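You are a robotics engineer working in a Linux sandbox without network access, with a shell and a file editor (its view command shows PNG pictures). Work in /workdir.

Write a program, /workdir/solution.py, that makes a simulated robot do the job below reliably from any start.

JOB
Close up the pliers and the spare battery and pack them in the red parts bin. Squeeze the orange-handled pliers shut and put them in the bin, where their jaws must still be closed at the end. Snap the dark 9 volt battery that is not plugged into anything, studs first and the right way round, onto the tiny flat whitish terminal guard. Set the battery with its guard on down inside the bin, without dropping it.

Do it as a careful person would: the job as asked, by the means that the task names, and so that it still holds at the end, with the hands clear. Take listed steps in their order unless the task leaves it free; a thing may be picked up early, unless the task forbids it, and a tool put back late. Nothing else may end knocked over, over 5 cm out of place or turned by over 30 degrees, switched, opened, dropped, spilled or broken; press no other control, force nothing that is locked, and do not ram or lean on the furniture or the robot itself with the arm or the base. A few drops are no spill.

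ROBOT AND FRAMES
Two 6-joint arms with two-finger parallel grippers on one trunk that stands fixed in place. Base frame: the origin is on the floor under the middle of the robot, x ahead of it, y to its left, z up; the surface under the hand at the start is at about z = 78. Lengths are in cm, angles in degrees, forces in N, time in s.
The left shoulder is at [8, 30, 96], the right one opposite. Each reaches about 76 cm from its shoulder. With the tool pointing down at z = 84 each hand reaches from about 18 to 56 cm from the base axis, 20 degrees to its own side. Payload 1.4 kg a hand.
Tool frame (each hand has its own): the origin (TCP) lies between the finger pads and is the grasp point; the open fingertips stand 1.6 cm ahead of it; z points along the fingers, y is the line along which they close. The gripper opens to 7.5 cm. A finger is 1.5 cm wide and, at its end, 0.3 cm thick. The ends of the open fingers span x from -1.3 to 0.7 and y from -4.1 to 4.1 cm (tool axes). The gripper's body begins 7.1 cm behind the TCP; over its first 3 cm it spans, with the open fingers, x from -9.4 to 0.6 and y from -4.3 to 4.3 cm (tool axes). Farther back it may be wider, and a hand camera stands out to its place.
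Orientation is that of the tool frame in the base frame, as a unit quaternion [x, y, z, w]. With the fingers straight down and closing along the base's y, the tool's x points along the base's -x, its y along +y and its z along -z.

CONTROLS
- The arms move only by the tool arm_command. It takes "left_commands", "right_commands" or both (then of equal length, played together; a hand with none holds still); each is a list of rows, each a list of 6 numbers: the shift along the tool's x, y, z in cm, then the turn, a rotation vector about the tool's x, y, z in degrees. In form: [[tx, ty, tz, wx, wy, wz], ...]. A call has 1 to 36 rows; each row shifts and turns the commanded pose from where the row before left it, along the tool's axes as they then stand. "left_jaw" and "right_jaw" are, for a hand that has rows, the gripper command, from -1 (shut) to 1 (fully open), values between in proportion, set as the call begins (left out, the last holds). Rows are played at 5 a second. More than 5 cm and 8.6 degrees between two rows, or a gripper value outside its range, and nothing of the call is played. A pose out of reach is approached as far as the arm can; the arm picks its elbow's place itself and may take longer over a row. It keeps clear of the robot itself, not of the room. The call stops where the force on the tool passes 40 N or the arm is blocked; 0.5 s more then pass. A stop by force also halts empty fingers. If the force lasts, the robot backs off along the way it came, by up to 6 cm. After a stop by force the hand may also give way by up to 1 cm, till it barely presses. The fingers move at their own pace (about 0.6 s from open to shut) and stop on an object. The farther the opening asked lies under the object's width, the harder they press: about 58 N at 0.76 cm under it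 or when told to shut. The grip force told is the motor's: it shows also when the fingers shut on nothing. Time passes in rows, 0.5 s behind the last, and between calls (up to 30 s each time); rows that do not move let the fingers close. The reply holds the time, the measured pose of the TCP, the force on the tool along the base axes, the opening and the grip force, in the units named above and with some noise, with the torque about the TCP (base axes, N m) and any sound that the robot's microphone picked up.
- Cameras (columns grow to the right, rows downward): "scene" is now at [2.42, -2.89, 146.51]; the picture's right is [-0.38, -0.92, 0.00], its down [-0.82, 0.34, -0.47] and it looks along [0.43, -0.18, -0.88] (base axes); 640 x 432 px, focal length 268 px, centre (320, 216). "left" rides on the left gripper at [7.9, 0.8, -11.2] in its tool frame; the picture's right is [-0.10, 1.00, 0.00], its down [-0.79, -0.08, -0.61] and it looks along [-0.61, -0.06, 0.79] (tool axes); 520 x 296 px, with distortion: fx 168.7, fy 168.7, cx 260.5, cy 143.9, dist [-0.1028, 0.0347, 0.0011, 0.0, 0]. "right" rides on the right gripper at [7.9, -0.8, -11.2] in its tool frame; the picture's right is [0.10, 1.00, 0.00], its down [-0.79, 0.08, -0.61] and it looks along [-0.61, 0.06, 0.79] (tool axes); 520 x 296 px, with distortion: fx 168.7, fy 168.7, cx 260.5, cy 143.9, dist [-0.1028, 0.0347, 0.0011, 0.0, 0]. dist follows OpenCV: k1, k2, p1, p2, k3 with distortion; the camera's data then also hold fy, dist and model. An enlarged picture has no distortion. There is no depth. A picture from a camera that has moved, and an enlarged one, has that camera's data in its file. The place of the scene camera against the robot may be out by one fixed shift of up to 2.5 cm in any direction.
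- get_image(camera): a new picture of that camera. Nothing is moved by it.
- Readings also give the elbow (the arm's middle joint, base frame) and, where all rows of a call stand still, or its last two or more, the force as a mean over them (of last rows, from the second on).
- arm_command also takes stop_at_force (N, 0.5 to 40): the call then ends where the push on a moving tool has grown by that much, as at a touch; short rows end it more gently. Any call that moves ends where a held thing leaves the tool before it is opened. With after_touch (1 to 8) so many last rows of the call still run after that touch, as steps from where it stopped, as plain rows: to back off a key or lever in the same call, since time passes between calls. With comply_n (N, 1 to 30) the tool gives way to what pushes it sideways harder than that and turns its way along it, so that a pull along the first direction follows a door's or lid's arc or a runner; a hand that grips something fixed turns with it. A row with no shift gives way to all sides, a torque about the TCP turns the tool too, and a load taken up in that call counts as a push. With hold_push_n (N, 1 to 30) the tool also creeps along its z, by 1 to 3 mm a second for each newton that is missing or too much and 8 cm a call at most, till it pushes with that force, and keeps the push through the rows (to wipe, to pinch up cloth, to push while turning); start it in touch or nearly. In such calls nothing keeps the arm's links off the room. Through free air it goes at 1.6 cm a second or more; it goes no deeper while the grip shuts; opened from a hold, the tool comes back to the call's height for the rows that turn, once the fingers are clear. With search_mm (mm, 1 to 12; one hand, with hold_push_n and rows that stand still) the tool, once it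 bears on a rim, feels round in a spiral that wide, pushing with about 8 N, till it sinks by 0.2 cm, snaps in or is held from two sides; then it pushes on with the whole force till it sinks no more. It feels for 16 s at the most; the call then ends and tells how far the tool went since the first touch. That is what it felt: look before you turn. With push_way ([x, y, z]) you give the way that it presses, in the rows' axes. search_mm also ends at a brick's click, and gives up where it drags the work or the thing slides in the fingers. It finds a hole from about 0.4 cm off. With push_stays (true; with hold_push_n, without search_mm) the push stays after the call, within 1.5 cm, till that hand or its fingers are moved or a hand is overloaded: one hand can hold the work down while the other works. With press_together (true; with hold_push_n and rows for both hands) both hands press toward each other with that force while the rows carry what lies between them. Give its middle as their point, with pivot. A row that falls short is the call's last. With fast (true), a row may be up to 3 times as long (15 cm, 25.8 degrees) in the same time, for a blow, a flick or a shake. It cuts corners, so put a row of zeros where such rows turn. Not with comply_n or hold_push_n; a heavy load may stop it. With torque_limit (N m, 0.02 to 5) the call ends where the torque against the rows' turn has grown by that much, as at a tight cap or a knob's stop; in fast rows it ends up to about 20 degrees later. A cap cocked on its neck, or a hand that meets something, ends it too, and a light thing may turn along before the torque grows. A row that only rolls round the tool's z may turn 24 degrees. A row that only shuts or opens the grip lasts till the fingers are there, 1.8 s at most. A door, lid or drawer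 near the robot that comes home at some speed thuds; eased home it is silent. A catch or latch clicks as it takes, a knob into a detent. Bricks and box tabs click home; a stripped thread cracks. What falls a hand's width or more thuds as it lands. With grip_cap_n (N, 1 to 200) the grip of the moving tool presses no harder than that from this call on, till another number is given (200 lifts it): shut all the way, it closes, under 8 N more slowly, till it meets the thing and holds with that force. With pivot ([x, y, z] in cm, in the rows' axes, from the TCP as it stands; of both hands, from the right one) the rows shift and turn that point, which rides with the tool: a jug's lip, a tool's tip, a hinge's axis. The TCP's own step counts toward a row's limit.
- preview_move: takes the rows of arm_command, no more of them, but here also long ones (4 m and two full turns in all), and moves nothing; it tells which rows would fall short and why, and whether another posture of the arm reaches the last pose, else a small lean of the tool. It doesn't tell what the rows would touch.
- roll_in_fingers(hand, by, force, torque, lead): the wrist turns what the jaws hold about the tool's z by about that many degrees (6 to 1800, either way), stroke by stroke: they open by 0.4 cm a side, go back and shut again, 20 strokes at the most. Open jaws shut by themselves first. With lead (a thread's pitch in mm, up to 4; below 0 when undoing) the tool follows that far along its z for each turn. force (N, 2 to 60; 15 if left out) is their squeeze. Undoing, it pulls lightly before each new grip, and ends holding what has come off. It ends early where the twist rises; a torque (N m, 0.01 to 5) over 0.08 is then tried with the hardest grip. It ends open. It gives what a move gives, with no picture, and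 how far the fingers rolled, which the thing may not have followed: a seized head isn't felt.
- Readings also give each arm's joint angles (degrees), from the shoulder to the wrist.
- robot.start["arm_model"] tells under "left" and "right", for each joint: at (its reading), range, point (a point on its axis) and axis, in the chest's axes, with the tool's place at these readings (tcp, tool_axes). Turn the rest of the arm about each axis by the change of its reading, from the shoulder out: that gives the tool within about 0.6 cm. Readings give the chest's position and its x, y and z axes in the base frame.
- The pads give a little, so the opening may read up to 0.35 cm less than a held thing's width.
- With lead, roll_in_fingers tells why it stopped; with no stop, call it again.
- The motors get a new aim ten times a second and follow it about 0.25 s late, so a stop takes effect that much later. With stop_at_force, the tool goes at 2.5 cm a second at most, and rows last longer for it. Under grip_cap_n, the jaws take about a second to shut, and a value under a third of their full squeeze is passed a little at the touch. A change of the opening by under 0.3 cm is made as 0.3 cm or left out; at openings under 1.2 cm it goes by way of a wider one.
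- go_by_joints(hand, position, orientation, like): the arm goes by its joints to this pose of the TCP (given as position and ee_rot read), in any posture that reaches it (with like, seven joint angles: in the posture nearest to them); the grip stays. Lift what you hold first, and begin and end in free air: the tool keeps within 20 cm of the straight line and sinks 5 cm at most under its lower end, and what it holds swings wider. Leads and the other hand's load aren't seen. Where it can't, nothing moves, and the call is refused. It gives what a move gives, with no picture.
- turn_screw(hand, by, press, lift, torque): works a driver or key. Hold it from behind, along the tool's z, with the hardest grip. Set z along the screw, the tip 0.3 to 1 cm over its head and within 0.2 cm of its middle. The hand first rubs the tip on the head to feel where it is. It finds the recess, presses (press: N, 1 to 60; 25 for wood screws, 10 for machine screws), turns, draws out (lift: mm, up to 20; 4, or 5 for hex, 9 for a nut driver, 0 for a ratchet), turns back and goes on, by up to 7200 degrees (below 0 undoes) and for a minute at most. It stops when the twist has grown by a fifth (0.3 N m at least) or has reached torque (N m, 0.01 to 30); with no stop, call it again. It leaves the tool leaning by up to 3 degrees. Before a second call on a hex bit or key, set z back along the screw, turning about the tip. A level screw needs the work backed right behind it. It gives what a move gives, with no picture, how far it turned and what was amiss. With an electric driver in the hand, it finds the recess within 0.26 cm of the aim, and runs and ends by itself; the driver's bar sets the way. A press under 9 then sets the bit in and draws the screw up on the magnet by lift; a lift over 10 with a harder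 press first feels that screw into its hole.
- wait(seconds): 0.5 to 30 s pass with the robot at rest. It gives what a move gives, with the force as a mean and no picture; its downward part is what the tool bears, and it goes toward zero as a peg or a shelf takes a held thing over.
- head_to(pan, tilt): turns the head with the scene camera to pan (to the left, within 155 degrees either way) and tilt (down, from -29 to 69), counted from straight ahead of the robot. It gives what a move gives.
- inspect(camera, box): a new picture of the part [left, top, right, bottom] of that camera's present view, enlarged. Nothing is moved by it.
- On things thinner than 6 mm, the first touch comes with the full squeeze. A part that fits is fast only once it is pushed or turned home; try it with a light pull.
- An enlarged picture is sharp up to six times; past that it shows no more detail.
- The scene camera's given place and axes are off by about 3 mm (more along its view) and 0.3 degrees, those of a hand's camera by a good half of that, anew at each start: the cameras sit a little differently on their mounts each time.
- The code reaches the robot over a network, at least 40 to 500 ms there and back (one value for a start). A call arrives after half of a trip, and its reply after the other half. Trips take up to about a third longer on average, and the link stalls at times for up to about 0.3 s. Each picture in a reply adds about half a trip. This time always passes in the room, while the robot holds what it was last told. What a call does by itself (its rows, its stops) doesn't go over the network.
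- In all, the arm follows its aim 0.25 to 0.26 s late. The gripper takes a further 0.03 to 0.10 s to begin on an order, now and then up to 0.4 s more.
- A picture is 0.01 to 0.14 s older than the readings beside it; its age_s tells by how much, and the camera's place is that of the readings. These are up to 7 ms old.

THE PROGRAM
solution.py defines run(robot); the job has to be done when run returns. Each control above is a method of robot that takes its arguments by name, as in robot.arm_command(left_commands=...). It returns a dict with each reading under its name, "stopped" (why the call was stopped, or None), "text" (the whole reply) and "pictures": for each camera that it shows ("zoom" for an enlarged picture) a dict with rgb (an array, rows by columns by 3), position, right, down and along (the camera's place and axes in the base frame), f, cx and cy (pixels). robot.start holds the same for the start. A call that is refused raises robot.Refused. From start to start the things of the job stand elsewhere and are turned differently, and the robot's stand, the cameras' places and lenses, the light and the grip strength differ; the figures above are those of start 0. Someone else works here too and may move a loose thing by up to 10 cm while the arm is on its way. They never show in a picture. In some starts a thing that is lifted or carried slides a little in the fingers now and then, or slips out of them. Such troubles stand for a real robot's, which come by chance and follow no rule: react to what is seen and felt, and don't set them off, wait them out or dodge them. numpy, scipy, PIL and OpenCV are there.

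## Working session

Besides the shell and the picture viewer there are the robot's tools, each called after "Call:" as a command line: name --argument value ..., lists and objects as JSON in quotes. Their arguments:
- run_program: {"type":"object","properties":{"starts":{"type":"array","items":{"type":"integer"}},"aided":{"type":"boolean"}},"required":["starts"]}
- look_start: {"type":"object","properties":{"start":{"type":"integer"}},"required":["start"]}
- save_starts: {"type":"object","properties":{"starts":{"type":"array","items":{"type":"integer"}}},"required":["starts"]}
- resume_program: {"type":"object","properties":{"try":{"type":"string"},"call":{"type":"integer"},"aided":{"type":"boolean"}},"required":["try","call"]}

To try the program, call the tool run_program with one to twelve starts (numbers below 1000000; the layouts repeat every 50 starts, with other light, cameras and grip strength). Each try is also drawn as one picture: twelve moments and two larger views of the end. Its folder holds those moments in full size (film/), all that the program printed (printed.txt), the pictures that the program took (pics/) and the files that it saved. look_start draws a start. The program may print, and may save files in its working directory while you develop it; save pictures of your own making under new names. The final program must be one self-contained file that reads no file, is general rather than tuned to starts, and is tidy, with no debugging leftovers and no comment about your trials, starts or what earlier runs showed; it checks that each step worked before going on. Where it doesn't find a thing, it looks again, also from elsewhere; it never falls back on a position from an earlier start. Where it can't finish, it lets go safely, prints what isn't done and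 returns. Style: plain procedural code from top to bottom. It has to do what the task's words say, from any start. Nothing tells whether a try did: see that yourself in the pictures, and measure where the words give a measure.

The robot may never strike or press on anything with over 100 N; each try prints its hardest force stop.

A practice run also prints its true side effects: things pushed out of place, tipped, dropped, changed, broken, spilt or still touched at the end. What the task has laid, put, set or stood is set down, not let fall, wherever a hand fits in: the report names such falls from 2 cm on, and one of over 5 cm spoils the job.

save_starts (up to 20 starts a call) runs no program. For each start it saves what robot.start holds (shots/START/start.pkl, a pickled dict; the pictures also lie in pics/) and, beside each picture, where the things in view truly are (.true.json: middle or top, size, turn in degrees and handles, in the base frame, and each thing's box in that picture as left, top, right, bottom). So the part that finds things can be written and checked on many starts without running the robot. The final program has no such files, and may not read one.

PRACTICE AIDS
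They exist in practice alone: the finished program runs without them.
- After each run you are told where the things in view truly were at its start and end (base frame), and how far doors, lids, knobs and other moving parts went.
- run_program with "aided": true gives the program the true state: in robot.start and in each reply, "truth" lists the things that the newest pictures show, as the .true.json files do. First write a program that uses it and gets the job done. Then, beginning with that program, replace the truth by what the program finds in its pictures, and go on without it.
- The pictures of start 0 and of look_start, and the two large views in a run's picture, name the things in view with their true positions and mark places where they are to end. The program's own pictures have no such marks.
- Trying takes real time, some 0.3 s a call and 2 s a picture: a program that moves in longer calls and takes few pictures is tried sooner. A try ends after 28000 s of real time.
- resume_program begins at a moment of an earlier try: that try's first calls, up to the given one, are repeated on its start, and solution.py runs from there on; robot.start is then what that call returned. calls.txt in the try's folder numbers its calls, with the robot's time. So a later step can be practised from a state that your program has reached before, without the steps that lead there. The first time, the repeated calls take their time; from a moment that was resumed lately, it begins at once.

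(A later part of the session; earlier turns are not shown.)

```bash
cd /workdir && cat src/c_sight.py
```

```text
# ---------------------------------------------------------------- pictures

GRID = block(np.arange(12, 84, 0.25), np.arange(-60, 60, 0.25), (TABLE,)).reshape(288, 480, 3)
WITHIN_REACH = (GRID[..., 0] < 76) & (abs(GRID[..., 1]) < 52)
ON_TABLE = np.eye(3)
HALF_TURN = frame(axes=turn("z", 180))


def as_view(picture, correction):
    pose = frame(picture["position"], Rotation.from_matrix(np.c_[picture["right"], picture["down"], picture["along"]]).as_matrix())
    return {"rgb": picture["rgb"], "pose": correction @ pose, "f": picture["f"], "centre": np.array([picture["cx"], picture["cy"]])}


def project(view, points):
    local = (points - view["pose"][:3, 3]) @ view["pose"][:3, :3]
    return view["centre"] + view["f"] * local[..., :2] / np.maximum(local[..., 2:], 0.1)


def whole_view(camera):
    return cameras[camera] if camera == "scene" else dict(cameras[camera], pose=tool(camera) @ cameras[camera]["pose"])


def picture(camera, points, margin=0.0):
    """An enlarged picture of the part of the view in which the points lie, with so many cm around them."""
    whole = whole_view(camera)
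    size = np.array(whole["rgb"].shape[1::-1])
    pixels = np.clip(project(whole, points), 0, size)
    extent = np.ptp(pixels, axis=0) + 2 * margin * whole["f"] / norm(points - whole["pose"][:3, 3], axis=1).min()
    half = size / 2 * np.clip((extent / size).max(), 1 / 6, 1)
    middle = np.clip((pixels.min(0) + pixels.max(0)) / 2, half, size - half)
    box = [int(round(value)) for value in np.r_[middle - half, middle + half]]
    correction = frame((0, 0, state["head error"])) if camera == "scene" else tool(camera) @ inv(reading(camera))
    return dict(as_view(link["robot"].inspect(camera=camera, box=box)["pictures"]["zoom"], correction), camera=camera)


def picture_of(camera, name, margin):
    return picture(camera, apply(things[name], shape_of(name)["points"]), margin)


def pierced(eye, points, pose, planes, margin=0.0, beyond=False):
    """Whether the lines of sight to the points pass through a convex piece, before the points or also beyond them."""
    normals = planes[:, :3] @ pose[:3, :3].T
    outside = normals @ (eye - pose[:3, 3]) + planes[:, 3] - margin
    rates = (points - eye) @ normals.T + 1e-9
    crossings = -outside / rates
    enter, leave = np.where(rates < 0, crossings, 0).max(1), np.where(rates > 0, crossings, 9).min(1)
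    return np.maximum(enter, 0) < (leave if beyond else np.minimum(leave, 1 - 0.6 / norm(points - eye, axis=1)))


def in_sight(hand, pose, points, margin):
    """Whether the camera of a hand at that pose shows the points, well clear of its fingers and by a margin of the bin."""
    view = dict(cameras[hand], pose=pose @ cameras[hand]["pose"])
    shown = (abs(project(view, points) / view["centre"] - 1) < 0.75).all(1)
    for place, body, clear in ((pose, hand_shape(hand, gap_of(hand)), 0.8), (things["bin"], bin_shape(), margin)):
        for part in body["pieces"][:5]:
            shown &= ~pierced(view["pose"][:3, 3], points, place, part["planes"], clear)
    return shown


def outline(view, name, pose, body=None):
    """The points of a thing's outline that the view shows, the ways out of the outline there and their colour cues."""
    body = body or shape_of(name)
    eye = view["pose"][:3, 3]
    points, ways, first, second = (body["edges"] @ pose[:3, :3].T).transpose(1, 0, 2)
    points = points + pose[:3, 3]
    rays = points - eye
    out = np.cross(rays, ways)
    pixels = project(view, points)
    keep = ((rays * first).sum(1) * (rays * second).sum(1) < 0) & (norm(out, axis=1) > 0.3 * norm(rays, axis=1))
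    keep &= (pixels > 4).all(1) & (pixels < np.array(view["rgb"].shape[1::-1]) - 5).all(1)
    out = out[keep] * (np.sign((out * (first + second)).sum(1)) / (norm(out, axis=1) + 1e-9))[keep, None]
    points, cues = points[keep], body["cues"][keep].astype(int)
    hidden = np.any([pierced(eye, points + 0.05 * out, pose, part["planes"], beyond=True) for part in body["pieces"]], 0) & (cues < LABEL)
    for other in set(things) - {name}:
        for part in shape_of(other)["pieces"]:
            hidden |= pierced(eye, points, things[other], part["planes"], 0.1, beyond=other != "bin" and name != "battery")
            if other == "bin" and name == "pliers":
                cues[(cues == GRIP) & pierced(eye, points, things[other], part["planes"], beyond=True)] = GRIP_ON_RED
    if view["camera"] != "scene":
        for part in hand_shape(view["camera"], gap_of(view["camera"]))["pieces"][:5]:
            hidden |= pierced(eye, points, tool(view["camera"]), part["planes"], 0.2, beyond=True)
    return points[~hidden], out[~hidden], cues[~hidden]


def across(view, out):
    """The outline's normals in the picture."""
    normals = out @ view["pose"][:3, :2]
    return normals / norm(normals, axis=1)[:, None]


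def contrast(view, blur, pixels, normals, cues):
    """How much each point's cue falls from inside to outside, at each of its places in the picture."""
    result = np.full(pixels.shape[:2], -1, "f4")
    for cue in np.unique(cues):
        some = cues == cue
        for mix in CUES[cue]:
            if (mix, blur) not in view:
                smooth = cv2.GaussianBlur(view["rgb"] @ np.float32(mix), (0, 0), blur)
                view[mix, blur] = np.dstack([cv2.Sobel(smooth, -1, way, 1 - way, ksize=1) for way in (1, 0)]) * (-1.25 * blur / 255)
            slopes = cv2.remap(view[mix, blur], pixels[some].astype("f4"), None, cv2.INTER_LINEAR)
            result[some] = np.maximum(result[some], (slopes * normals[some, None]).sum(2))
    return result


def pixels_per_cm(view, name, pose):
    return view["f"] / norm(middle_of(name, pose) - view["pose"][:3, 3])


def search(view, name, poses, reach, axes=ON_TABLE):
    """Slides the thing from each of the poses along the first two axes. Gives how well its outline fits at best, and where."""
    scale = pixels_per_cm(view, name, poses[0])
    step = max(2 / scale, reach / 14)
    shifts = block(*[np.arange(-(reach // step), reach // step + 1) * step] * 2, (0,)) @ axes.T
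    best = -1, poses[0]
    for pose in poses:
        points, out, cues = outline(view, name, pose)
        if len(points) > 20:
            points, out, cues = (values[::len(points) // 70 + 1] for values in (points, out, cues))
            falls = contrast(view, min(round(step * scale), 8), project(view, points[:, None] + shifts), across(view, out), cues)
            scores = np.clip(falls, -0.03, 0.12).mean(0)
            if scores.max() > best[0]:
                best = scores.max(), moved(pose, shifts[scores.argmax()])
    return best


def fit(view, name, pose, spread, prior=None, axes=ON_TABLE, about=None):
    """Pulls the outline onto the picture's edges. Gives the share of it that then lies on an edge, and the pose.

    spread tells how far the pose may be from the prior along the axes and round them (about a point), in cm and degrees.
    """
    prior, stiffness = pose if prior is None else prior, np.array(spread, float) ** -2
    about = middle_of(name, prior) if about is None else about
    extent = min(shape_of(name)["size"] * pixels_per_cm(view, name, pose), 500)
    leeway = max(1.5, extent / 125)
    for span in np.geomspace(max(extent / 16, 6), 2 * leeway, 8):
        points, out, cues = outline(view, name, pose)
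        if len(points) < 25:
            return 0.0, pose
        normals, trials = across(view, out), np.linspace(-span, span, 41)
        falls = contrast(view, 1.2 if span < 10 else 2, project(view, points)[:, None] + normals[:, None] * trials[:, None], normals, cues)
        best = (falls * (1 - 0.4 * (trials / span) ** 2)).argmax(1)
        peaks = falls[np.arange(len(points)), best]
        lobes = np.maximum(falls - 0.6 * peaks[:, None], 0) * (abs(trials - trials[best, None]) < 3)
        offsets = lobes @ trials / (lobes.sum(1) + 1e-9)
        middle = apply(pose @ inv(prior), about)
        gains = view["f"] / ((points - view["pose"][:3, 3]) @ view["pose"][:3, 2]) / norm(out @ view["pose"][:3, :2], axis=1)
        effects = gains[:, None] * np.c_[out @ axes, np.radians(np.cross(points - middle, out) @ axes)]
        away = np.r_[(middle - about) @ axes, difference(prior, pose)[1] @ axes]
        change, noise = np.zeros(6), span / 4
        for _ in range(6):
            weights = np.clip(peaks / 0.1, 0, 1) ** 2 / (1 + ((offsets - effects @ change) / noise) ** 2) ** 2 / noise ** 2 / 4
            change = np.linalg.solve(effects.T * weights @ effects + np.diag(stiffness), effects.T * weights @ offsets - stiffness * away)
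        pose = moved(turned(pose, rotation(axes @ change[3:]), middle), axes @ change[:3])
    return np.mean((abs(offsets - effects @ change) < leeway) & (peaks > 0.03)), pose


def spun(name, pose, angles, axis=(0, 0, 1)):
    return [turned(pose, rotation(np.multiply(axis, angle)), middle_of(name, pose)) for angle in angles]


# ---------------------------------------------------------------- finding the things

def from_above(view, height):
    """Maps over the table's grid, at that height, of where the view shows each colour."""
    rgb = cv2.remap(view["rgb"], project(view, GRID + (0, 0, height)).astype("f4"), None, cv2.INTER_LINEAR) + 6.0
    red, green, blue = rgb.transpose(2, 0, 1)
    wood = np.median(rgb[(red > 1.15 * green) & (red < 1.9 * green) & (green > 1.35 * blue)], axis=0)
    shown = rgb.sum(2) > 18
    red, green, blue = np.log(rgb / wood).transpose(2, 0, 1)
    warm, cool = red - green, blue - green
    return {"wood": (abs(warm) < 0.25) & (cool < 0.4) & (red > -0.8), "bin": warm > 0.3,
            "pliers": (warm > 0.3) & (cool < 0.4) & (red > 0), "battery": (red < -0.75) & (warm < 0.25) & shown,
            "guard": (blue > 0.55) & (cool > 0.4) & (warm < 0)}


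def blurred(mask, cm):
    return cv2.GaussianBlur(mask.astype("f4"), (0, 0), cm * 4)


def likely_places(view, name):
    """Places where the view shows a patch of the thing's colour and size that is no other known thing, the likeliest first."""
    height, size = {"bin": (6, 6), "pliers": (1, 4), "battery": (2.3, 1), "guard": (0.3, 0.8)}[name]
    colours = from_above(view, height)
    score = blurred(colours[name], size)
    if name in ("battery", "guard"):
        score -= 1.5 * blurred(~colours["wood"] & ~colours["bin"], 3)
    peaks = (score == cv2.dilate(score, np.ones((8 * int(size + 1) + 1,) * 2))) & (score > 0.03) & WITHIN_REACH
    places = GRID[peaks][np.argsort(GRID[peaks][:, 0] / 200 - score[peaks])]
    known = [(things[other], shape_of(other)) for other in set(things) - {"bin"}]
    for pose, body in (known + [(tool(hand), hand_shape(hand, gap_of(hand))) for hand in SIDE]) * (name != "bin"):
        for part in body["pieces"][:5 if body["size"] > 25 else None]:
            places = places[~pierced(view["pose"][:3, 3], places + (0, 0, height), pose, part["planes"], 0.5, beyond=True)]
    return places[:3]


def refind(view, name, pose, reach):
    """Fits a thing near a pose. Gives the share of its outline that fits, and the pose."""
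    pose = search(view, name, spun(name, pose, (-10, -5, 0, 5, 10)), reach)[1]
    tilt = 1.5 if name == "battery" else 0.2
    share, pose = fit(view, name, pose, (3, 3, 1.5 if name == "bin" else 0.6, tilt, tilt, 10))
    if name != "pliers":
        return share, pose
    trials = []
    for state["opening"] in range(max(state["opening"] - 6, 0), min(state["opening"] + 6, PLIERS_OPEN) + 1, 3):
        trials.append((*fit(view, "pliers", pose, (1, 1, 0.3, 0.2, 0.2, 4)), state["opening"]))
    share, pose, state["opening"] = max(trials, key=lambda trial: trial[0] - trial[2] / 200)
    return share, pose


def backing(view, name, share, pose):
    """The share of an outline that fits, counted less where little of the outline shows."""
    return share * min(len(outline(view, name, pose)[0]) / {"bin": 100, "pliers": 130, "battery": 70, "guard": 70}[name], 1)


def guesses(view, name, last):
    """Close pictures, each with a rough pose for the thing: where it was last, then at the likely places for it."""
    if last is not None and backing(view, name, 1, last) > 0.6:
        yield picture(view["camera"], apply(last, shape_of(name)["points"]), 2.5), last
    reach = {"bin": 5, "pliers": 5, "battery": 2, "guard": 1}[name]
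    forms = [(state["opening"], state["face"], side) for side in ((0, 0), (90, 0), (0, 90))[:3 if name == "battery" else 1]]
    if name == "pliers":
        forms = [(opening, face, (0, 0)) for opening in (PLIERS_OPEN, PLIERS_OPEN // 2, 0) for face in (1, -1)]
    for place in likely_places(view, name):
        close = picture(view["camera"], place + block((0,), (0,), (0, 9 if name == "bin" else 2)), shape_of(name)["size"] / 2 + reach)
        trials = []
        for state["opening"], state["face"], side in forms:
            pose = levelled(name, frame(place, turn("xy", side)) @ frame(-shape_of(name)["middle"]))
            angles = range(-180, 0 if reach < 5 and 90 not in side else 180, 10 if reach < 5 else 6)
            pose = search(close, name, spun(name, pose, angles), reach)[1]
            share, pose = fit(close, name, pose, (3, 3, 1.5 if name == "bin" else 0.3, 0.5, 0.5, 8))
            if name == "battery":
                share, pose = refind(close, name, levelled(name, pose), 1)
            trials.append((backing(close, name, share, pose) - 0.1 * any(side), pose, state["opening"], state["face"]))
        _, pose, state["opening"], state["face"] = max(trials, key=lambda trial: trial[0])
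        yield close, levelled(name, pose)


def find(view, name, last):
    """Keeps the pose of a thing at which its outline fits best, of all the guesses, if that is good enough."""
    best = {"bin": 0.6, "pliers": 0.68, "battery": 0.6, "guard": 0.75}[name], None, None, state["opening"], state["face"]
    for close, pose in guesses(view, name, last):
        share, pose = refind(close, name, pose, 1.5)
        best = max(best, (backing(close, name, share, pose), close, pose, state["opening"], state["face"]), key=lambda trial: trial[0])
        if best[0] > 0.8:
            break
    _, close, pose, state["opening"], state["face"] = best
    if close:
        if name == "bin" and view["camera"] == "scene":
            state["head error"] += TABLE - pose[2, 3]
        things[name] = levelled(name, pose)
        if name == "guard":
            find_ring(close)


def face_on(view, pose, height, half=(1.3, 0.7)):
    """The brightness over a thing's face at that height of its frame, 20 cells to the cm, with its x along the rows."""
    cells = block(np.linspace(-half[0], half[0], round(40 * half[0]) + 1), np.linspace(-half[1], half[1], round(40 * half[1]) + 1), (height,))
    pixels = project(view, apply(pose, cells)).astype("f4").reshape(round(40 * half[0]) + 1, -1, 2)
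    return cv2.remap(view["rgb"].mean(2, dtype="f4"), pixels, None, cv2.INTER_LINEAR)


def find_ring(view):
    """Turns the guard's frame so that its ring, which casts more shade than its small stud, lies toward +x."""
    face = face_on(view, things["guard"], GUARD_TOP + 0.1)
    shade = np.maximum(np.median(face) - face, 0) ** 2
    if shade[:len(face) // 2].sum() > shade[len(face) // 2:].sum():
        things["guard"] = things["guard"] @ HALF_TURN


def read_studs(view):
    """How much the carried battery's end looks as believed, with its small stud toward +x, and how much the other way round."""
    face = np.sqrt(face_on(view, things["battery"], 0.05, (4.5, 4.5)))
    scores = {1: 0, -1: 0}
    for scale, way in itertools.product((19, 21, 23), scores):
        x, y = np.mgrid[-24:25, -14:15] / scale
        ring, stud = np.hypot(x + 0.635 * way, y), np.hypot(x - 0.635 * way, y)
        likeness = cv2.matchTemplate(face, blurred((abs(ring - 0.36) < 0.06) | (stud < 0.28), 0.25), cv2.TM_CCOEFF_NORMED)
        hole, top = (cv2.matchTemplate(face, (radii < 0.18).astype("f4"), cv2.TM_CCORR) for radii in (ring, stud))
        scores[way] = max(scores[way], (likeness * (top > 1.5 * hole)).max())
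    return scores.values()


def map_free_table(view):
    """Keeps, for each place on the grid, how far it is from the table's edge and from all that is not part of the job."""
    wood = cv2.morphologyEx(from_above(view, 0)["wood"].astype("u1"), cv2.MORPH_OPEN, np.ones((9, 9)))
    top = cv2.fillConvexPoly(np.zeros_like(wood), cv2.convexHull(cv2.findNonZero(wood)), 1)
    free = cv2.morphologyEx(wood, cv2.MORPH_CLOSE, np.ones((3, 3))).ravel() > 0
    for name in set(things) - {"bin"}:
        for part in shape_of(name)["pieces"]:
            free[~free] = pierced(view["pose"][:3, 3], GRID.reshape(-1, 3)[~free], things[name], part["planes"], 1.5, beyond=True)
    state["free"] = cv2.distanceTransform(free.reshape(top.shape) * top, cv2.DIST_L2, 5) / 4
```

```bash
cd /workdir && cat src/d_motion.py src/e_look.py
```

```text
# ---------------------------------------------------------------- moving

STIFFNESS = np.array([80, 80, 80, 12, 10, 10])      # of the joints, N m per radian
SHOULDER = np.array([0, 1, 0, 0, 0, 0])
FIRM = 33           # N, the hardest push


def note(reply):
    link.update(reply)
    if held:
        things[held["name"]] = tool(held["hand"]) @ held["pose"]
    if "snap" in str(reply.get("heard")) and held.get("name") == "battery":
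        state["guarded"] = True


def apart(pose, other):
    """How far apart poses are, in cm, with 2.5 degrees counted as a cm."""
    shift, angle = difference(pose, other)
    return np.maximum(norm(shift, axis=-1), norm(angle, axis=-1) / 2.5)


def setting_out(hand):
    """Where the hand is, leaving out that part of its lag which only large turns of the joints would make good."""
    def lag(poses):
        return np.concatenate(difference(as_seen(hand, wanted[hand]), poses), -1) * (1, 1, 1, 0.25, 0.25, 0.25)

    q = joints(hand, as_seen(hand, wanted[hand]))[0]
    effects = lag(tool_poses(hand, q + np.eye(6))) - lag(tool_poses(hand, q))
    return as_read(hand, tool_poses(hand, q + np.linalg.solve(effects @ effects.T + 0.007 * np.eye(6), effects @ lag(tool(hand))))[0])


def strain(hand):
    return aim[hand][:3, 3] - reading(hand)[:3, 3]


def command(hand, poses):
    """Moves the hand's aim by the steps from where the hand is through the poses."""
    way = [setting_out(hand), *as_read(hand, tool_poses(hand, joints(hand, poses)[0]))]
    wanted[hand] = way[-1]
    play(hand, way)


def play(hand, poses):
    """Moves the hand's aim by the steps between the poses."""
    way = [poses[0]]
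    for pose in poses[1:]:
        count = int(apart(way[-1], pose) / 3) + 1
        way += list(between(way[-1], pose, np.arange(1, count + 1) / count))
    steps = inv(way[:-1]) @ way[1:]
    note(link["robot"].arm_command(**{hand + "_commands": np.c_[steps[:, :3, 3], rotation_vector(steps[:, :3, :3])].tolist()}))
    aim[hand] = aim[hand] @ inv(way[0]) @ way[-1]
    stopped = link["stopped"] or "out of reach" in link["text"] and f"the {hand} arm is at the end of its reach"
    if stopped:
        aim[hand] = wanted[hand] = reading(hand)
    if held.get("hand") == hand and gap_of(hand) < held["gap"] - 1:
        name = held["name"]
        held.clear()
        things[name] = levelled(name, things[name])
        raise Trouble(f"the {name} slipped out of the fingers")
    if stopped:
        raise Trouble(stopped)


def set_gap(hand, gap, force=200):
    note(link["robot"].arm_command(**{hand + "_commands": [[0.0] * 6], hand + "_jaw": 2 * gap / FULL_GAP - 1}, grip_cap_n=force))
    note(link["robot"].wait(seconds=0.5))


def follow(hand, path, carefully, watch=False):
    """Goes along a path, watching the bin if told so; carefully, in short steps and no further if the hand is held up."""
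    length = np.r_[0, np.cumsum(apart(path[:-1], path[1:]))]
    step, rows = (0.6, 2) if carefully else (2, 7)
    marks = path[np.searchsorted(length, np.linspace(0, length[-1], int(length[-1] / step) + 2)[1:] - 1e-6)]
    before = strain(hand)
    for count, first in enumerate(range(0, len(marks), rows)):
        command(hand, marks[first:first + rows])
        if carefully and norm(strain(hand) - before) > 4.5:
            command(hand, moved(tool(hand), before - strain(hand)))
            raise Trouble(f"the {hand} hand was held up")
        if watch and (count % 3 == 2 or not carefully):
            sight_bin(hand, 1.0 if carefully else 2.5)


def settle(hand, goal, tolerance=0.15):
    for _ in range(4):
        if apart(tool(hand), goal) > tolerance:
            command(hand, goal)


def rise(hand, height=HOVER):
    follow(hand, raised(tool(hand), np.linspace(0, height, 50)), carefully=True)


def lower(hand, goal, beyond=0.0):
    """Goes straight down to the goal, or so far beyond it, unless the hand meets something. Gives the least height over the goal.

    High above the goal a lag is more likely the joints' friction than a touch, so more of it is borne there.
    """
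    free, limit = strain(hand)[2], 2.0
    while (height := tool(hand)[2, 3] - goal[2, 3]) > 0.07 - beyond:
        step = min(0.6 if height > 1.5 else 0.3, height + beyond)
        command(hand, raised(goal, height - step))
        if height - (tool(hand)[2, 3] - goal[2, 3]) > max(0.5 * step, 0.08):
            free, limit = min(free, strain(hand)[2]), 0.8
        elif free - strain(hand)[2] > np.clip(1.5 * height, limit, 3.5):
            height = tool(hand)[2, 3] - goal[2, 3]
            command(hand, raised(goal, height + 0.7 * (free - strain(hand)[2])))
            break
    return height


def hop(hand, goal):
    """Lifts the hand and brings it down at a goal nearby; from the end of one hop the next is exact to some tenths of a mm.

    The shoulder lifts alone till its play is taken up, or the wrist would drag what lies under the hand. All joints
    then come in from one side at an even pace, so that their friction and play leave them alike each time.
    """
    up = joints(hand, raised(tool(hand), np.array([0, 0.6, 1.2])))[0]
    q, above = joints(hand, raised(goal, np.array([0, 2.2])))[0]
    bend = np.copysign(max(2 - abs(above[2] - q[2]), 0), above[2] - q[2])
    descent = np.outer((1, 1, 0.75, 0.5, 0.25, 0), above - q + (-0.8, 0, bend, -bend, 1.6, 1.6))
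    wanted[hand] = as_read(hand, goal)
    play(hand, as_read(hand, tool_poses(hand, np.vstack([up[0] + (up - up[0]) * SHOULDER, q + descent]))))


def nodded(hand, depths):
    """The tool's poses as the shoulder alone takes it down by these depths."""
    q = joints(hand, tool(hand))[0]
    heights = tool_poses(hand, q + np.outer((0, 1), SHOULDER))[:, 2, 3]
    return tool_poses(hand, q + np.outer(depths, SHOULDER) / (heights[0] - heights[1]))


def press(hand, point):
    """Pushes straight down on a point that the hand bears on, harder and harder till the guard snaps on, and eases off."""
    q = joints(hand, tool(hand))[0]
    start = tool_poses(hand, q)[0]
    rises = apply(tool_poses(hand, q + np.eye(6)) @ inv(start), point)[:, 2] - point[2]
    aims = tool_poses(hand, q - np.outer(np.arange(60), np.degrees(np.degrees(rises) / 100 / STIFFNESS)))
    push = 0
    while not state["guarded"] and (more := min(int((FIRM - norm(link[hand + "_contact_force"])) * 0.6), 6, len(aims) - 1 - push)) > 0:
        play(hand, aims[push:push + more + 1])
        push += more
    if push:
        play(hand, aims[np.linspace(push, 0, 12).round().astype(int)])


def travel(hand, goal):
    """Takes the hand to the goal. Before a tight last stretch it looks anew; it gives up there if its load has slid."""
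    for last_stretch in (False, True):
        path, least = route(hand, goal)
        room = room_to_pass(hand, path[::10])
        if least < min(room[0], 0) - 0.5:
            raise Trouble(f"the {hand} hand has no free way")
        roomy = np.flatnonzero(room > 2) * 10
        start, end = (len(path), len(path)) if last_stretch or not len(roomy) else (roomy[0], roomy[-1] + 1)
        if start > 0:
            follow(hand, path[:start + 1], carefully=True, watch=start == len(path))
        if end > start + 1:
            follow(hand, path[start:end], carefully=False, watch=end < len(path))
        if end == len(path):
            break
        if held.get("hand") == hand and check_grip() > 0.6:
            return False
    settle(hand, goal, 0.4)
    return True


def park(*hands):
    for hand in hands:
        if apart(tool(hand), parked(hand)) > 4:
            travel(hand, parked(hand))


def withdraw():
    """Takes both hands up from whatever they are near, and parks them."""
    for hand in sorted(SIDE, key=lambda hand: -apart(tool(hand), parked(hand))):
        if tool(hand)[2, 3] < TABLE + 7:
            rise(hand)
        park(hand)


# ---------------------------------------------------------------- looking

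def correct(hand, change):
    """Sets the hand's readings right, so that what it saw at some pose comes to lie at change @ pose."""
    shift, angle = difference(reading(hand), change @ tool(hand))
    error[hand] = shift, rotation(angle)
    note({})


def sight_bin(hand, reach=2.5):
    """Sets the hand's readings right by the bin, if its camera shows enough of that. reach tells how far off they may be.

    Where the bin does not show as expected, the head looks whether it still stands in its place.
    """
    known = things["bin"]
    if len(outline(whole_view(hand), "bin", known)[0]) < 30 + 20 * min(reach, 3):
        return False
    view = picture_of(hand, "bin", reach)
    pose = search(view, "bin", spun("bin", known, np.arange(-2, 3) * reach * 0.6), reach)[1] if reach > 1 else known
    for _ in range(2):
        share, pose = fit(view, "bin", pose, reach * np.array((0.3, 0.3, 0.2, 0.6, 0.6, 0.6)), known, about=tool(hand)[:3, 3])
    if share > 0.6:
        correct(hand, known @ inv(pose))
    elif share < 0.45:
        seen = search(picture_of("scene", "bin", 10), "bin", spun("bin", known, range(-40, 41, 5)), 10)[1]
        if apart(seen, known) > 2.2:
            raise Trouble("the bin has been moved")
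    return share > 0.6


def look(hand, name, reach=2.5, moved_itself=True):
    """Finds a thing that lies before the hand's camera anew, and sets the hand's height and tilt right by it.

    Where the thing is not taken to have moved, the rest of the difference is put down to the hand as well.
    """
    opening = state["opening"]
    share, pose = refind(picture_of(hand, name, reach), name, things[name], reach)
    if share < 0.55:
        state["opening"] = opening
        raise Trouble(f"the {name} cannot be seen in the expected place")
    if moved_itself:
        things[name] = levelled(name, pose)
    correct(hand, things[name] @ inv(pose))


def check_grip():
    """Finds how the carried thing lies in the fingers, if the camera shows that. Gives how far it has slid.

    Where it does not lie as believed, it is tried swung and slid between the pads; a large change has to fit much better.
    """
    name, hand, before = held["name"], held["hand"], held["pose"]
    view, axes, middle = picture_of(hand, name, 1.0), tool(hand)[:3, [0, 2, 1]], tool(hand)[:3, 3]
    share, pose = fit(view, name, things[name], (0.3, 0.3, 0.2, 1, 1, 1), axes=axes, about=middle)
    trials = [(0.5, things[name]), (share, pose)]
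    if share < 0.78 and name != "guard":
        angles = np.vstack([np.outer(np.arange(-36, 37, 6), axes[:, 2]), np.outer((-3, 3), things[name][:3, 2])])
        for swung in (turned(things[name], rotation(angle), middle) for angle in angles):
            for start in (swung, search(view, name, [swung], 1.2, axes)[1]):
                share, pose = fit(view, name, start, (0.5, 0.5, 0.2, 2, 2, 4), axes=axes, about=middle)
                shift, angle = apply(pose @ inv(things[name]), middle) - middle, difference(things[name], pose)[1]
                trials.append((backing(view, name, share, pose) - 0.05 - norm(shift) / 15 - norm(angle) / 200, pose))
    held.update(pose=inv(tool(hand)) @ max(trials, key=lambda trial: trial[0])[1], gap=gap_of(hand))
    note({})
    return norm(apply(held["pose"], shape_of(name)["points"]) - apply(before, shape_of(name)["points"]), axis=1).max()


def misfit(height):
    """The shift and the turn that would bring the carried battery square over the guard, from so far above its studs."""
    hand = held["hand"]
    view = picture(hand, np.vstack([apply(things[name], shape_of(name)["points"]) for name in ("battery", "guard")]), 0.8)
    battery = fit(view, "battery", things["battery"], (0.15, 0.15, 0.1, 0.7, 0.7, 0.7), axes=tool(hand)[:3, [0, 2, 1]])[1]
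    held["pose"], things["battery"] = inv(tool(hand)) @ battery, battery
    table = lowest(battery, block((-0.7, 0.7), (-0.2, 0.2), (0,))) - height - STUDS_MEET
    guard = search(view, "guard", spun("guard", resting("guard", things["guard"], table), (-10, -5, 0, 5, 10)), 0.8)[1]
    share, guard = fit(view, "guard", guard, (1, 1, 0.01, 0.1, 0.1, 10))
    if share < 0.5:
        raise Trouble("the guard cannot be seen under the battery")
    things["guard"] = levelled("guard", guard)
    shift, angle = difference(battery, guard)
    return shift * (1, 1, 0), angle * (0, 0, 1)


def check_guard():
    """Looks whether the guard hangs under the lifted battery or still lies on the table; a snap that was heard counts too."""
    view = picture(held["hand"], np.array([things[name][:3, 3] for name in ("battery", "guard")]), 2.5)
    heard, state["guarded"] = state["guarded"], False
    lying = fit(view, "guard", search(view, "guard", [things["guard"]], 1.0)[1], (0.5, 0.5, 0.3, 0.2, 0.2, 5))[0]
    hanging = fit(view, "guard", things["battery"] @ frame((0, 0, -GUARD_TOP)), (0.15, 0.15, 0.1, 1, 1, 2))[0]
    state["guarded"] = bool(hanging + 0.6 * heard > lying + 0.5)


def look_out(places, chances):
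    """Takes a free hand to where its camera shows the likeliest of the places from nearby. Gives the hand and what it shows."""
    offers = []
    for hand in sorted(set(SIDE) - {held.get("hand")}):
        poses = frame(dice.uniform((26, -42, 91), (64, 42, 104), (1500, 3)), pointing(*dice.uniform((-80, -10), (80, 50), (1500, 2)).T[..., None]))
        poses = poses[joints(hand, poses)[1] > 8]
        for pose in poses[room_to_pass(hand, poses) > AMPLE + 1]:
            offers.append((hand, pose, in_sight(hand, pose, places, 0.3) * np.clip(2 - norm(places - pose[:3, 3], axis=1) / 25, 0, 1)))
    hand, pose, shown = max(offers, key=lambda offer: offer[2] @ chances)
    travel(hand, pose)
    sight_bin(hand)
    return hand, shown


def seek(camera, names, before):
    """Looks with a camera for those of the things that are still missing. Gives the ones that remain so."""
    if missing := [name for name in names if name not in things]:
        view = picture(camera, GRID.reshape(-1, 3))
        for name in missing:
            find(view, name, before.get(name))
    return [name for name in names if name not in things]


def places_for(names, before):
    """Points at which missing things may be, and their chances: on the things as they last lay, and on the table around."""
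    bodies = [apply(before[name], shape_of(name)["points"]) for name in names if name in before]
    table = GRID[::10, ::10][WITHIN_REACH[::10, ::10]] + (0, 0, 1.5)
    away = np.min([norm(table - points.mean(0), axis=1) for points in bodies or [things["bin"][None, :3, 3]]], axis=0)
    return np.vstack([table, *bodies]), np.concatenate([1 / (1 + (away / 7) ** 4), *[np.full(len(body), 600 / len(body)) for body in bodies]])


def survey(names):
    """Finds the bin and these things from the head, and whatever it misses from the hands, in one place after another.

    After repeated trouble the hands look for all of them, from nearer by. What was last known to lie in the bin, and
    shows nowhere, is taken to lie there still.
    """
    withdraw()
    before = dict(things)
    packed = [name for name in things if is_packed(name)]
    for name in ("bin", *names):
        things.pop(name, None)
    if all(seek(camera, ["bin"], before) for camera in ("scene", *SIDE)):
        things.update(before)
        raise Trouble("the bin cannot be found")
    for name in packed:
        (before if name in names else things)[name] = things["bin"] @ inv(before["bin"]) @ before[name]
    missing = seek("scene", names, before) if state["troubles"] % 4 < 3 else names
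    for hand in SIDE:
        sight_bin(hand, 6.0)
    places, chances = places_for(missing, before)
    for _ in range(6):
        if missing:
            hand, shown = look_out(places, chances)
            chances *= 1 - 0.97 * shown
            missing = seek(hand, names, before)
            park(hand)
    things.update({name: before[name] for name in missing if name in packed})
    map_free_table(picture("scene", GRID.reshape(-1, 3)))
    for name in set(missing) - set(packed):
        raise Trouble(f"the {name} cannot be found")
    if "battery" in names:
        state["studs seen"] = False
```

```bash
cd /workdir && cat src/f_job.py; cat t57.py; cat dev.py; cat sm.sh lg.sh build.sh
```

```text
# ---------------------------------------------------------------- handling

THINGS = ("pliers", "battery", "guard")
ROUNDS = 20         # steps that are begun at most, counting those that are begun again
SHUT = 3            # degrees of opening up to which the pliers count as shut


def close_round(name, hand, grip, width):
    """Brings the open fingers down round a thing and shuts them."""
    park(other_hand(hand))
    set_gap(hand, min(width + PLAY_TO_GRIP, FULL_GAP))
    travel(hand, raised(on_floor(things[name] @ grip), HOVER))
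    look(hand, name, moved_itself=sight_bin(hand))
    if rooms(name, things[name][None], [(hand, grip, width, 0)])[0, 0] < -0.3:
        raise Trouble(f"the {name} lies where the {hand} hand has no room")
    settle(hand, raised(on_floor(things[name] @ grip), HOVER - 1))
    look(hand, name, 0.7)
    beyond = 0.8 if name == "guard" else 0
    if lower(hand, on_floor(things[name] @ grip), beyond) > 0.5 + beyond:
        rise(hand)
        raise Trouble(f"the fingers did not get down beside the {name}")
    set_gap(hand, 0, 20 if name == "guard" else 200)


def open_and_rise(hand, play):
    held.clear()
    set_gap(hand, min(gap_of(hand) + play, FULL_GAP))
    rise(hand)


def pick_up(name, hand, grip, width):
    close_round(name, hand, grip, width)
    if not 1.2 < gap_of(hand) < width + 0.5:
        open_and_rise(hand, 2 * PLAY_TO_GRIP)
        raise Trouble(f"the fingers did not shut on the {name}")
    pose = inv(tool(hand)) @ things[name]
    pose = squared(pose, (0, 1, 0), apply(pose, grip[:3, 3]))
    if name == "pliers":
        pose = pose @ turned(np.eye(4), turn("z", FLANKS * state["face"]), grip[:3, 3])
    held.update(name=name, hand=hand, gap=gap_of(hand), pose=moved(pose, apply(pose, grip[:3, 3]) * (0, -1, 0)))
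    rise(hand)
    check_grip()


def set_down(goal):
    """Lowers the carried thing till it bears on what is under it and lets go. On the table it looks whether that has stayed."""
    name, hand = held["name"], held["hand"]
    settle(hand, raised(goal, HOVER) @ inv(held["pose"]))
    if abs(lower(hand, goal @ inv(held["pose"]), beyond=1.2)) > 1.15:
        rise(hand)
        raise Trouble(f"the {name} did not come down where it should")
    things[name] = levelled(name, things[name])
    open_and_rise(hand, PLAY_TO_LEAVE + 0.2 if in_bin(name, goal) else PLAY_TO_GRIP)
    if not is_packed(name):
        look(hand, name, 1.5)


def bring_over(name, goals, onto=None):
    """Carries a thing till it hangs over one of the goals, gripping it anew on the way where need be. Gives that goal."""
    for _ in range(12):
        hand, grip, width, goal, final = choose(name, goals(name), onto)
        if not held:
            pick_up(name, hand, grip, width)
        elif onto and not state["studs seen"]:
            look_at_studs()
        elif travel(hand, raised(goal, HOVER) @ grip) and check_grip() < 0.8:
            if final:
                return goal
            set_down(goal)
    raise Trouble(f"the {name} could not be brought into place")


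def look_at_studs():
    """Turns the battery's studs toward the other hand's camera, and its frame so that the small stud lies toward +x."""
    hand, camera = held["hand"], other_hand(held["hand"])
    set_gap(camera, 1.5)
    places = GRID[::8, ::8][state["free"][::8, ::8] > 5]
    poses = frame(dice.choice(places, 20000) + np.outer(dice.uniform(5, 20, 20000), (0, 0, 1)), Rotation.random(20000, dice).as_matrix())
    rays = poses[:, :3, 3] - whole_view(camera)["pose"][:3, 3]
    facing = (rays * poses[:, :3, 2]).sum(1) / norm(rays, axis=1)
    q, slack = joints(hand, poses @ inv(held["pose"]))
    cost = norm(rays, axis=1) / 20 - 4 * facing + poses[:, 2, 3] / 10 + abs(q - joints(hand, tool(hand))[0]).max(1) / 60
    good = np.flatnonzero((facing > 0.75) & (slack > 8) & (norm(rays, axis=1) > 25) & in_sight(camera, tool(camera), poses[:, :3, 3], 3))
    good = good[room_to_pass(hand, poses[good] @ inv(held["pose"])) > AMPLE]
    if not len(good):
        raise Trouble("the battery's studs cannot be turned toward a camera")
    travel(hand, poses[good[cost[good].argmin()]] @ inv(held["pose"]))
    check_grip()
    believed, other_way = read_studs(picture(camera, things["battery"][None, :3, 3], 4.5))
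    set_gap(camera, FULL_GAP)
    state["studs seen"] = abs(believed - other_way) > 0.15
    if state["studs seen"] and other_way > believed:
        held["pose"] = held["pose"] @ HALF_TURN
        note({})


# ---------------------------------------------------------------- the job

def squeeze_pliers():
    grips = grips_of("jaws")
    worth = enough(rooms("pliers", things["pliers"][None], grips)[:, 0]) - [grip[3] for grip in grips]
    hand, grip, width, _ = grips[worth.argmax()]
    if worth.max() < enough(-0.4):
        raise Trouble("no hand has room to squeeze the pliers")
    close_round("pliers", hand, grip, width)
    state["opening"] = 0
    open_and_rise(hand, PLAY_TO_GRIP)
    look(hand, "pliers", 1.5)
    if state["opening"] > SHUT:
        raise Trouble("the pliers did not shut")


def pack_pliers():
    if held and held["name"] != "pliers":
        let_go()
    if state["opening"] > SHUT and not held:
        squeeze_pliers()
    if not is_packed("pliers"):
        set_down(bring_over("pliers", goals_in_bin))


def line_up(level, offset):
    """Hops till the shoulder's arc would land the battery's studs on the guard's, off by so much.

    The studs meet a little above the level at which they come to bear on each other.
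    """
    hand = held["hand"]
    goal = raised(tool(hand), 1.4)
    for count in range(12):
        hop(hand, goal)
        height = tool(hand)[2, 3] - level
        shift, angle = misfit(height)
        start, end = apply(nodded(hand, (0, 1)), held["pose"][:3, 3])
        miss = (shift + offset - (end - start) * (height - 0.1)) * (1, 1, 0)
        if height < 0.7 and norm(miss) < 0.07 and norm(angle) < 2.5:
            break
        goal = turned(tool(hand), rotation(angle), things["battery"][:3, 3])
        goal = moved(goal, (miss + (end - start) * (height - 0.5)) * (1 if count < 2 else 0.6))


def seat_battery(offset, drift):
    """Sets the battery's studs on the guard's, off by so much, presses and lifts it again.

    Once touched, the guard goes along with the battery. So a first touch only tells its height, and the battery is
    lined up just above that. What a landing still misses by is added to the drift that the next one allows for.
    """
    hand = held["hand"]
    seated = frame((0, 0, STUDS_MEET)) @ inv(held["pose"])
    settle(hand, raised(things["guard"] @ seated, 2))
    look(hand, "guard", 0.7)
    lower(hand, things["guard"] @ seated, beyond=1.0)
    level = tool(hand)[2, 3]
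    for tolerance in (0.13, 0.15, 0.18, 0.2):
        if state["guarded"]:
            break
        line_up(level, offset + drift)
        for _ in range(3):
            if (height := tool(hand)[2, 3] - level) > 0.1:
                play(hand, as_read(hand, nodded(hand, np.linspace(0, height + 0.1, 4))))
        miss = misfit(0)[0] + offset
        log('MISS', miss[:2], 'offset', offset[:2], 'drift', drift[:2])
        drift += 0.35 * miss
        if norm(miss) < tolerance:
            break
    press(hand, things["battery"][:3, 3])
    hop(hand, raised(tool(hand), 1.5))
    rise(hand, HOVER - 1.5)


def make_room_for_snapping():
    """Moves the guard to a better place, where the battery could hardly be set onto it as it lies."""
    if held.get("name") == "battery" and ease_of_snapping(things["guard"][None])[0] < enough(1):
        set_down(bring_over("battery", goals_on_table))
    if held.get("name") == "guard" or not held and ease_of_snapping(things["guard"][None])[0] < ease_of_snapping(goals_on_table("guard")[0]).max() - 0.15:
        set_down(bring_over("guard", goals_for_guard))


def snap_battery():
    make_room_for_snapping()
    bring_over("battery", goals_on_guard, "guard")
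    sight_bin(held["hand"])
    drift = np.zeros(3)
    for offset in ((0, 0), (0, 0), (0.1, 0), (-0.05, 0.09), (-0.05, -0.09)):
        look(held["hand"], "guard")
        seat_battery(np.r_[offset, 0], drift)
        check_grip()
        check_guard()
        if state["guarded"]:
            return
    set_down(bring_over("battery", goals_on_table))
    raise Trouble("the battery does not snap onto the guard")


def pack_battery():
    set_down(bring_over("battery", goals_in_bin))


def steps_left():
    """The steps that are not done, as far as is known, each with the words that tell so."""
    steps = [(is_packed("pliers") and state["opening"] <= SHUT, pack_pliers, "the pliers are not packed shut"),
             (state["guarded"], snap_battery, "the guard is not on the battery"),
             (state["guarded"] and is_packed("battery"), pack_battery, "the battery is not packed")]
    return [(step, words) for done, step, words in steps if not done]


def let_go():
    """Puts down what is still carried: on free table, or failing that on what lies under it."""
    try:
        set_down(bring_over(held["name"], goals_on_table))
    except Trouble:
        if held:
            lower(held["hand"], resting(held["name"], things[held["name"]]) @ inv(held["pose"]), beyond=1.2)
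            open_and_rise(held["hand"], PLAY_TO_GRIP)


def begin(robot):
    link["robot"] = robot
    note(robot.start)
    state.update({"opening": PLIERS_OPEN, "face": 1, "guarded": False, "studs seen": False, "head error": 0.0, "troubles": 0})
    for hand in SIDE:
        error[hand], aim[hand], wanted[hand] = (np.zeros(3), np.eye(3)), reading(hand), reading(hand)
        cameras[hand] = dict(as_view(robot.start["pictures"][hand], inv(reading(hand))), camera=hand)
    note(robot.head_to(pan=0, tilt=57))
    cameras["scene"] = dict(as_view(robot.get_image(camera="scene")["pictures"]["scene"], np.eye(4)), camera="scene")


def run(robot):
    """Looks round after each step, and goes on with the first one that is not seen to be done."""
    begin(robot)
    for _ in range(ROUNDS):
        try:
            if state["guarded"]:
                things.pop("guard", None)
            names = [name for name in THINGS[:2 if state["guarded"] else 3] if name != held.get("name")]
            survey([name for name in names if not (held and is_packed(name))])
            if not steps_left():
                break
            if held.get("troubles", 0) > 1:
                let_go()
            steps_left()[0][0]()
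            state["troubles"] = 0
        except (Trouble, robot.Refused) as trouble:
            print(f"Trouble: {trouble}.")
            state["troubles"] += 1
            if held:
                held["troubles"] = held.get("troubles", 0) + 1
    try:
        if held:
            let_go()
        withdraw()
    except (Trouble, robot.Refused) as trouble:
        print(f"Trouble: {trouble}.")
    print("Not done: " + "; ".join(words for _, words in steps_left()) + "." if steps_left() else "Done.")
from views import *
import glob
ims=[]
for d in sorted(glob.glob('runs/029_start*')+glob.glob('runs/031_start*')):
    Vs=load(d[5:])
    for i,V in enumerate(Vs):
        H=V['held']
        if H.get('name')=='battery' and V['tag'] not in (H['hand'],'scene') and not V.get('fits') and Vs[i-1]['tag']==H['hand'] and not V['state']['studs seen']:
            v=restore(V);a,b=read_studs(v);f=face_on(v,things['battery'],0.05,(4.5,4.5))
            im=cv2.resize(cv2.cvtColor((np.sqrt(f/255)*255).astype('u1'),cv2.COLOR_GRAY2RGB),(240,240));cv2.putText(im,f"{d[6:8]}_{d[14:]}:{i} {a:.2f} {b:.2f}",(2,16),0,0.55,(0,255,255),2);ims.append(im)
ims+=[ims[0]*0]*(-len(ims)%7)
cv2.imwrite('v/a.png',np.vstack([np.hstack(ims[i:i+7]) for i in range(0,len(ims),7)])[...,::-1])


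# ================================================================ development hooks
import pickle as _pickle, time as _time, copy as _copy, builtins as _b, traceback as _tb
np.set_printoptions(precision=2, suppress=True, linewidth=190)
_LOG = open('log.txt', 'w'); _T = {}; _N = [0]; _C = {}
_NAMES = {'bin': 'red parts bin', 'battery': 'spare 9 volt battery', 'guard': 'battery terminal guard', 'pliers': 'orange combination pliers'}
def log(*a): _b.print(f"[{link.get('clock', 0):.0f}]", *a, file=_LOG, flush=True)
def print(*a): log('PRINT', *a); _b.print(*a)
def _yaw(X): return float(np.degrees(np.arctan2(X[1, 0], X[0, 0])))
def _d(X): return f"{X[:3, 3]} y{_yaw(X):.1f} t{np.degrees(np.arccos(np.clip(X[2, 2], -1, 1))):.1f}"
def _tr(n):
    t = _T.get(_NAMES[n], {}); s = f"{t.get('centre')} y{t.get('yaw')} t{t.get('tilt')}"
    if n == 'pliers' and 'pliers handle' in _T: s += f" pivot {_T['pliers handle'].get('pivot')} open {_T['pliers handle'].get('now')}"
    return s
class _Robot:
    def __init__(s, r): s.r = r; s.start = r.start; s.Refused = r.Refused; s.see(r.start)
    def see(s, reply):
        for t in reply.get('truth', []): _T[t['name']] = t
        return reply
    def __getattr__(s, k):
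        def call(**kw):
            t = _time.time(); r = s.see(getattr(s.r, k)(**kw)); _N[0] += 1
            _C.setdefault(k, []).append(_time.time() - t)
            odd = [l for l in r.get('text', '').split('\n') if not l.startswith(('left_', 'right_', 'clock', 'chest', 'head pan', 'truth')) and 'joints allow' not in l and 'stops so far' not in l and k != 'inspect']
            if odd: log('  text', _N[0], ' | '.join(odd)[:300])
            if r.get('stopped') or r.get('heard'): log('  !!', k, _N[0], r.get('stopped'), r.get('heard'))
            return r
        return call
_views = []
def _snapshot(view, tag):
    _views.append({'tag': tag, 'view': {k: v for k, v in view.items() if isinstance(k, str)}, 'things': _copy.deepcopy(things), 'state': {k: v for k, v in state.items() if k != 'free'},
                   'held': _copy.deepcopy(held), 'error': _copy.deepcopy(error), 'T': _copy.deepcopy({k: v for k, v in _T.items() if k in _NAMES.values() or k == 'pliers handle'}),
                   'link': {k: v for k, v in link.items() if k not in ('robot', 'pictures', 'truth', 'arm_model')}, 'call': _N[0]})
_picture = picture
def picture(camera, points, margin=0.0):
    v = _picture(camera, points, margin); _snapshot(v, camera); v['n'] = len(_views) - 1
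    return v
_fit = fit
def fit(view, name, pose, spread, prior=None, axes=ON_TABLE, about=None):
    share, out = _fit(view, name, pose, spread, prior, axes, about)
    if 'n' in view: _views[view['n']].setdefault('fits', []).append((name, share, out, state['opening'], state['guarded']))
    if view['camera'] != 'scene': log(f"   fit #{view.get('n')} {view['camera']} {name} {share:.2f} moved {difference(pose, out)[0]} {difference(pose, out)[1]}")
    return share, out
def _wrap(name, after=None, before=None):
    f = globals()[name]
    def g(*a, **k):
        if before: log(name, before(*a, **k))
        r = f(*a, **k)
        if after: log(name, '->', after(r, *a, **k))
        return r
    globals()[name] = g
_err = lambda h: f"err {error[h][0]} {rotation_vector(error[h][1])}"
_wrap('look_out', lambda r, *a: f"{r[0]} {tool(r[0])[:3, 3]} shown {r[1].sum():.0f}")
_wrap('find', lambda r, v, n, l: f"{n} {_d(things[n]) if n in things else None} share {max([f[1] for f in _views[-1].get('fits', [])[-3 if n == 'pliers' else -1:]] or [0]):.2f} open {state['opening']} head {state['head error']:.2f} TRUE {_tr(n)}")
_wrap('sight_bin', lambda r, h, *a: f"{h} {r} {_err(h)}")
_wrap('look', lambda r, h, n, *a, **k: f"{h} {n} {_d(things[n])} {_err(h)} TRUE {_tr(n)}")
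_wrap('check_grip', lambda r: f"slid {r:.2f} gap {held['gap']} in tool {held['pose'][:3, 3]} now {_d(things[held['name']])} TRUE {_tr(held['name'])}")
_wrap('route', lambda r, h, g: f"{h} to {g[:3, 3]} q {joints(h, g)[0][0].round()} least {r[1]:.2f} top {r[0][:, 2, 3].max():.0f} call {_N[0]}")
_wrap('lower', lambda r, h, g, *a, **k: f"{h} height {r:.2f} off {difference(g, tool(h))[0]} {difference(g, tool(h))[1]} F {link[h + '_contact_force']}")
_wrap('set_gap', lambda r, h, g, *a, **k: f"{h} {g:.1f}: {gap_of(h)} force {link[h + '_gripper_force']}")
_wrap('choose', lambda r, n, *a, **k: f"{n} {r[0]} width {r[2]} grip z {r[1][:3, 2]} goal {_d(r[3])} final {r[4]}")
_wrap('misfit', lambda r, h: f"h {h:.2f} off {r[0][:2]} yaw {r[1][2]:.1f} F {link[held['hand'] + '_contact_force']} TRUE {_tr('battery')} {_tr('guard')}")
_wrap('press', lambda r, *a: f"{state['guarded']}")
_wrap('check_guard', lambda r: f"{state['guarded']} {[(f[0], round(f[1], 2)) for f in _views[-1]['fits']]}")
_play = play
def play(hand, way):
    try: _play(hand, way)
    finally:
        if _V[0]: log(f"     c {tool(hand)[:3, 3]} r {difference(_V[1], tool(hand))[1]} F {link[hand + '_contact_force']} gap {gap_of(hand)} strain {strain(hand)} ")
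_V = [0, None]
def _verbose(name):
    f = globals()[name]
    def g(h, goal, *a, **k):
        _V[:] = 1, goal if goal.ndim == 2 else tool(h); log(name, 'goal', _V[1][:3, 3])
        try: return f(h, goal, *a, **k)
        finally: _V[0] = 0
    globals()[name] = g
_verbose('press'); _verbose('lower')
_run = globals().get('run')
def run(robot):
    t0 = _time.time()
    try: (globals().get('experiment') or _run)(_Robot(robot))
    except Exception: log(_tb.format_exc()); _b.print(_tb.format_exc())
    finally:
        log('END calls', _N[0], 'real', round(_time.time() - t0), 'cpu', round(_time.process_time()), {k: (len(v), round(float(np.mean(v)), 2)) for k, v in _C.items()})
        for n in _NAMES: log('  truth', n, _tr(n))
        _pickle.dump(_views, open('views.pkl', 'wb'))
def resume(robot, run, call):
    V = [v for v in _pickle.load(open(f'/workdir/runs/{run}/views.pkl', 'rb')) if v['call'] <= call][-1]
    link['robot'] = robot; note(robot.start); note(robot.wait(seconds=0.5))
    things.update(V['things']); state.update(V['state']); held.update(V['held']); error.update(V['error']); note({})
    for hand in SIDE:
        aim[hand] = wanted[hand] = reading(hand)
        cameras[hand] = dict(as_view(robot.get_image(camera=hand)["pictures"][hand], inv(reading(hand))), camera=hand)
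    cameras["scene"] = dict(as_view(robot.get_image(camera="scene")["pictures"]["scene"], np.eye(4)), camera="scene")
    map_free_table(picture("scene", GRID.reshape(-1, 3)))
#!/bin/bash
# sm.sh run : one summary per start
for d in runs/$1_start*; do echo "== ${d#runs/}: $(grep -c . $d/log.txt) lines, $(grep 'END calls' $d/log.txt | cut -c1-40)"; grep "PRINT\|Traceback\|Error\|!!\|MISS\|choose" $d/log.txt | sed 's/  */ /g; s/choose -> //; s/grip z.*goal/goal/' | cut -c1-${W:-110}; done
#!/bin/bash
# lg.sh run from_time [to_time] [v]
grep -v "text [0-9]* [a-z]* joints allow" runs/$1/log.txt | awk -v a=$2 -v b=${3:-9999} '{t=substr($1,2)+0; if (t>=a && t<=b) print}' | { if [ "$4" = v ]; then cat; else grep -v "fit #\|     c \|lower goal\|sight_bin\|set_gap"; fi; } | sed 's/  */ /g' | cut -c1-${W:-210}
#!/bin/bash
# ./build.sh        -> p.py (the program) and solution.py (program + dev hooks [+ experiment file])
# ./build.sh final  -> solution.py = the program alone
cd /workdir; cat src/*.py > p.py
if [ "$1" = final ]; then cp p.py solution.py; else cat p.py dev.py $1 > solution.py; fi
```

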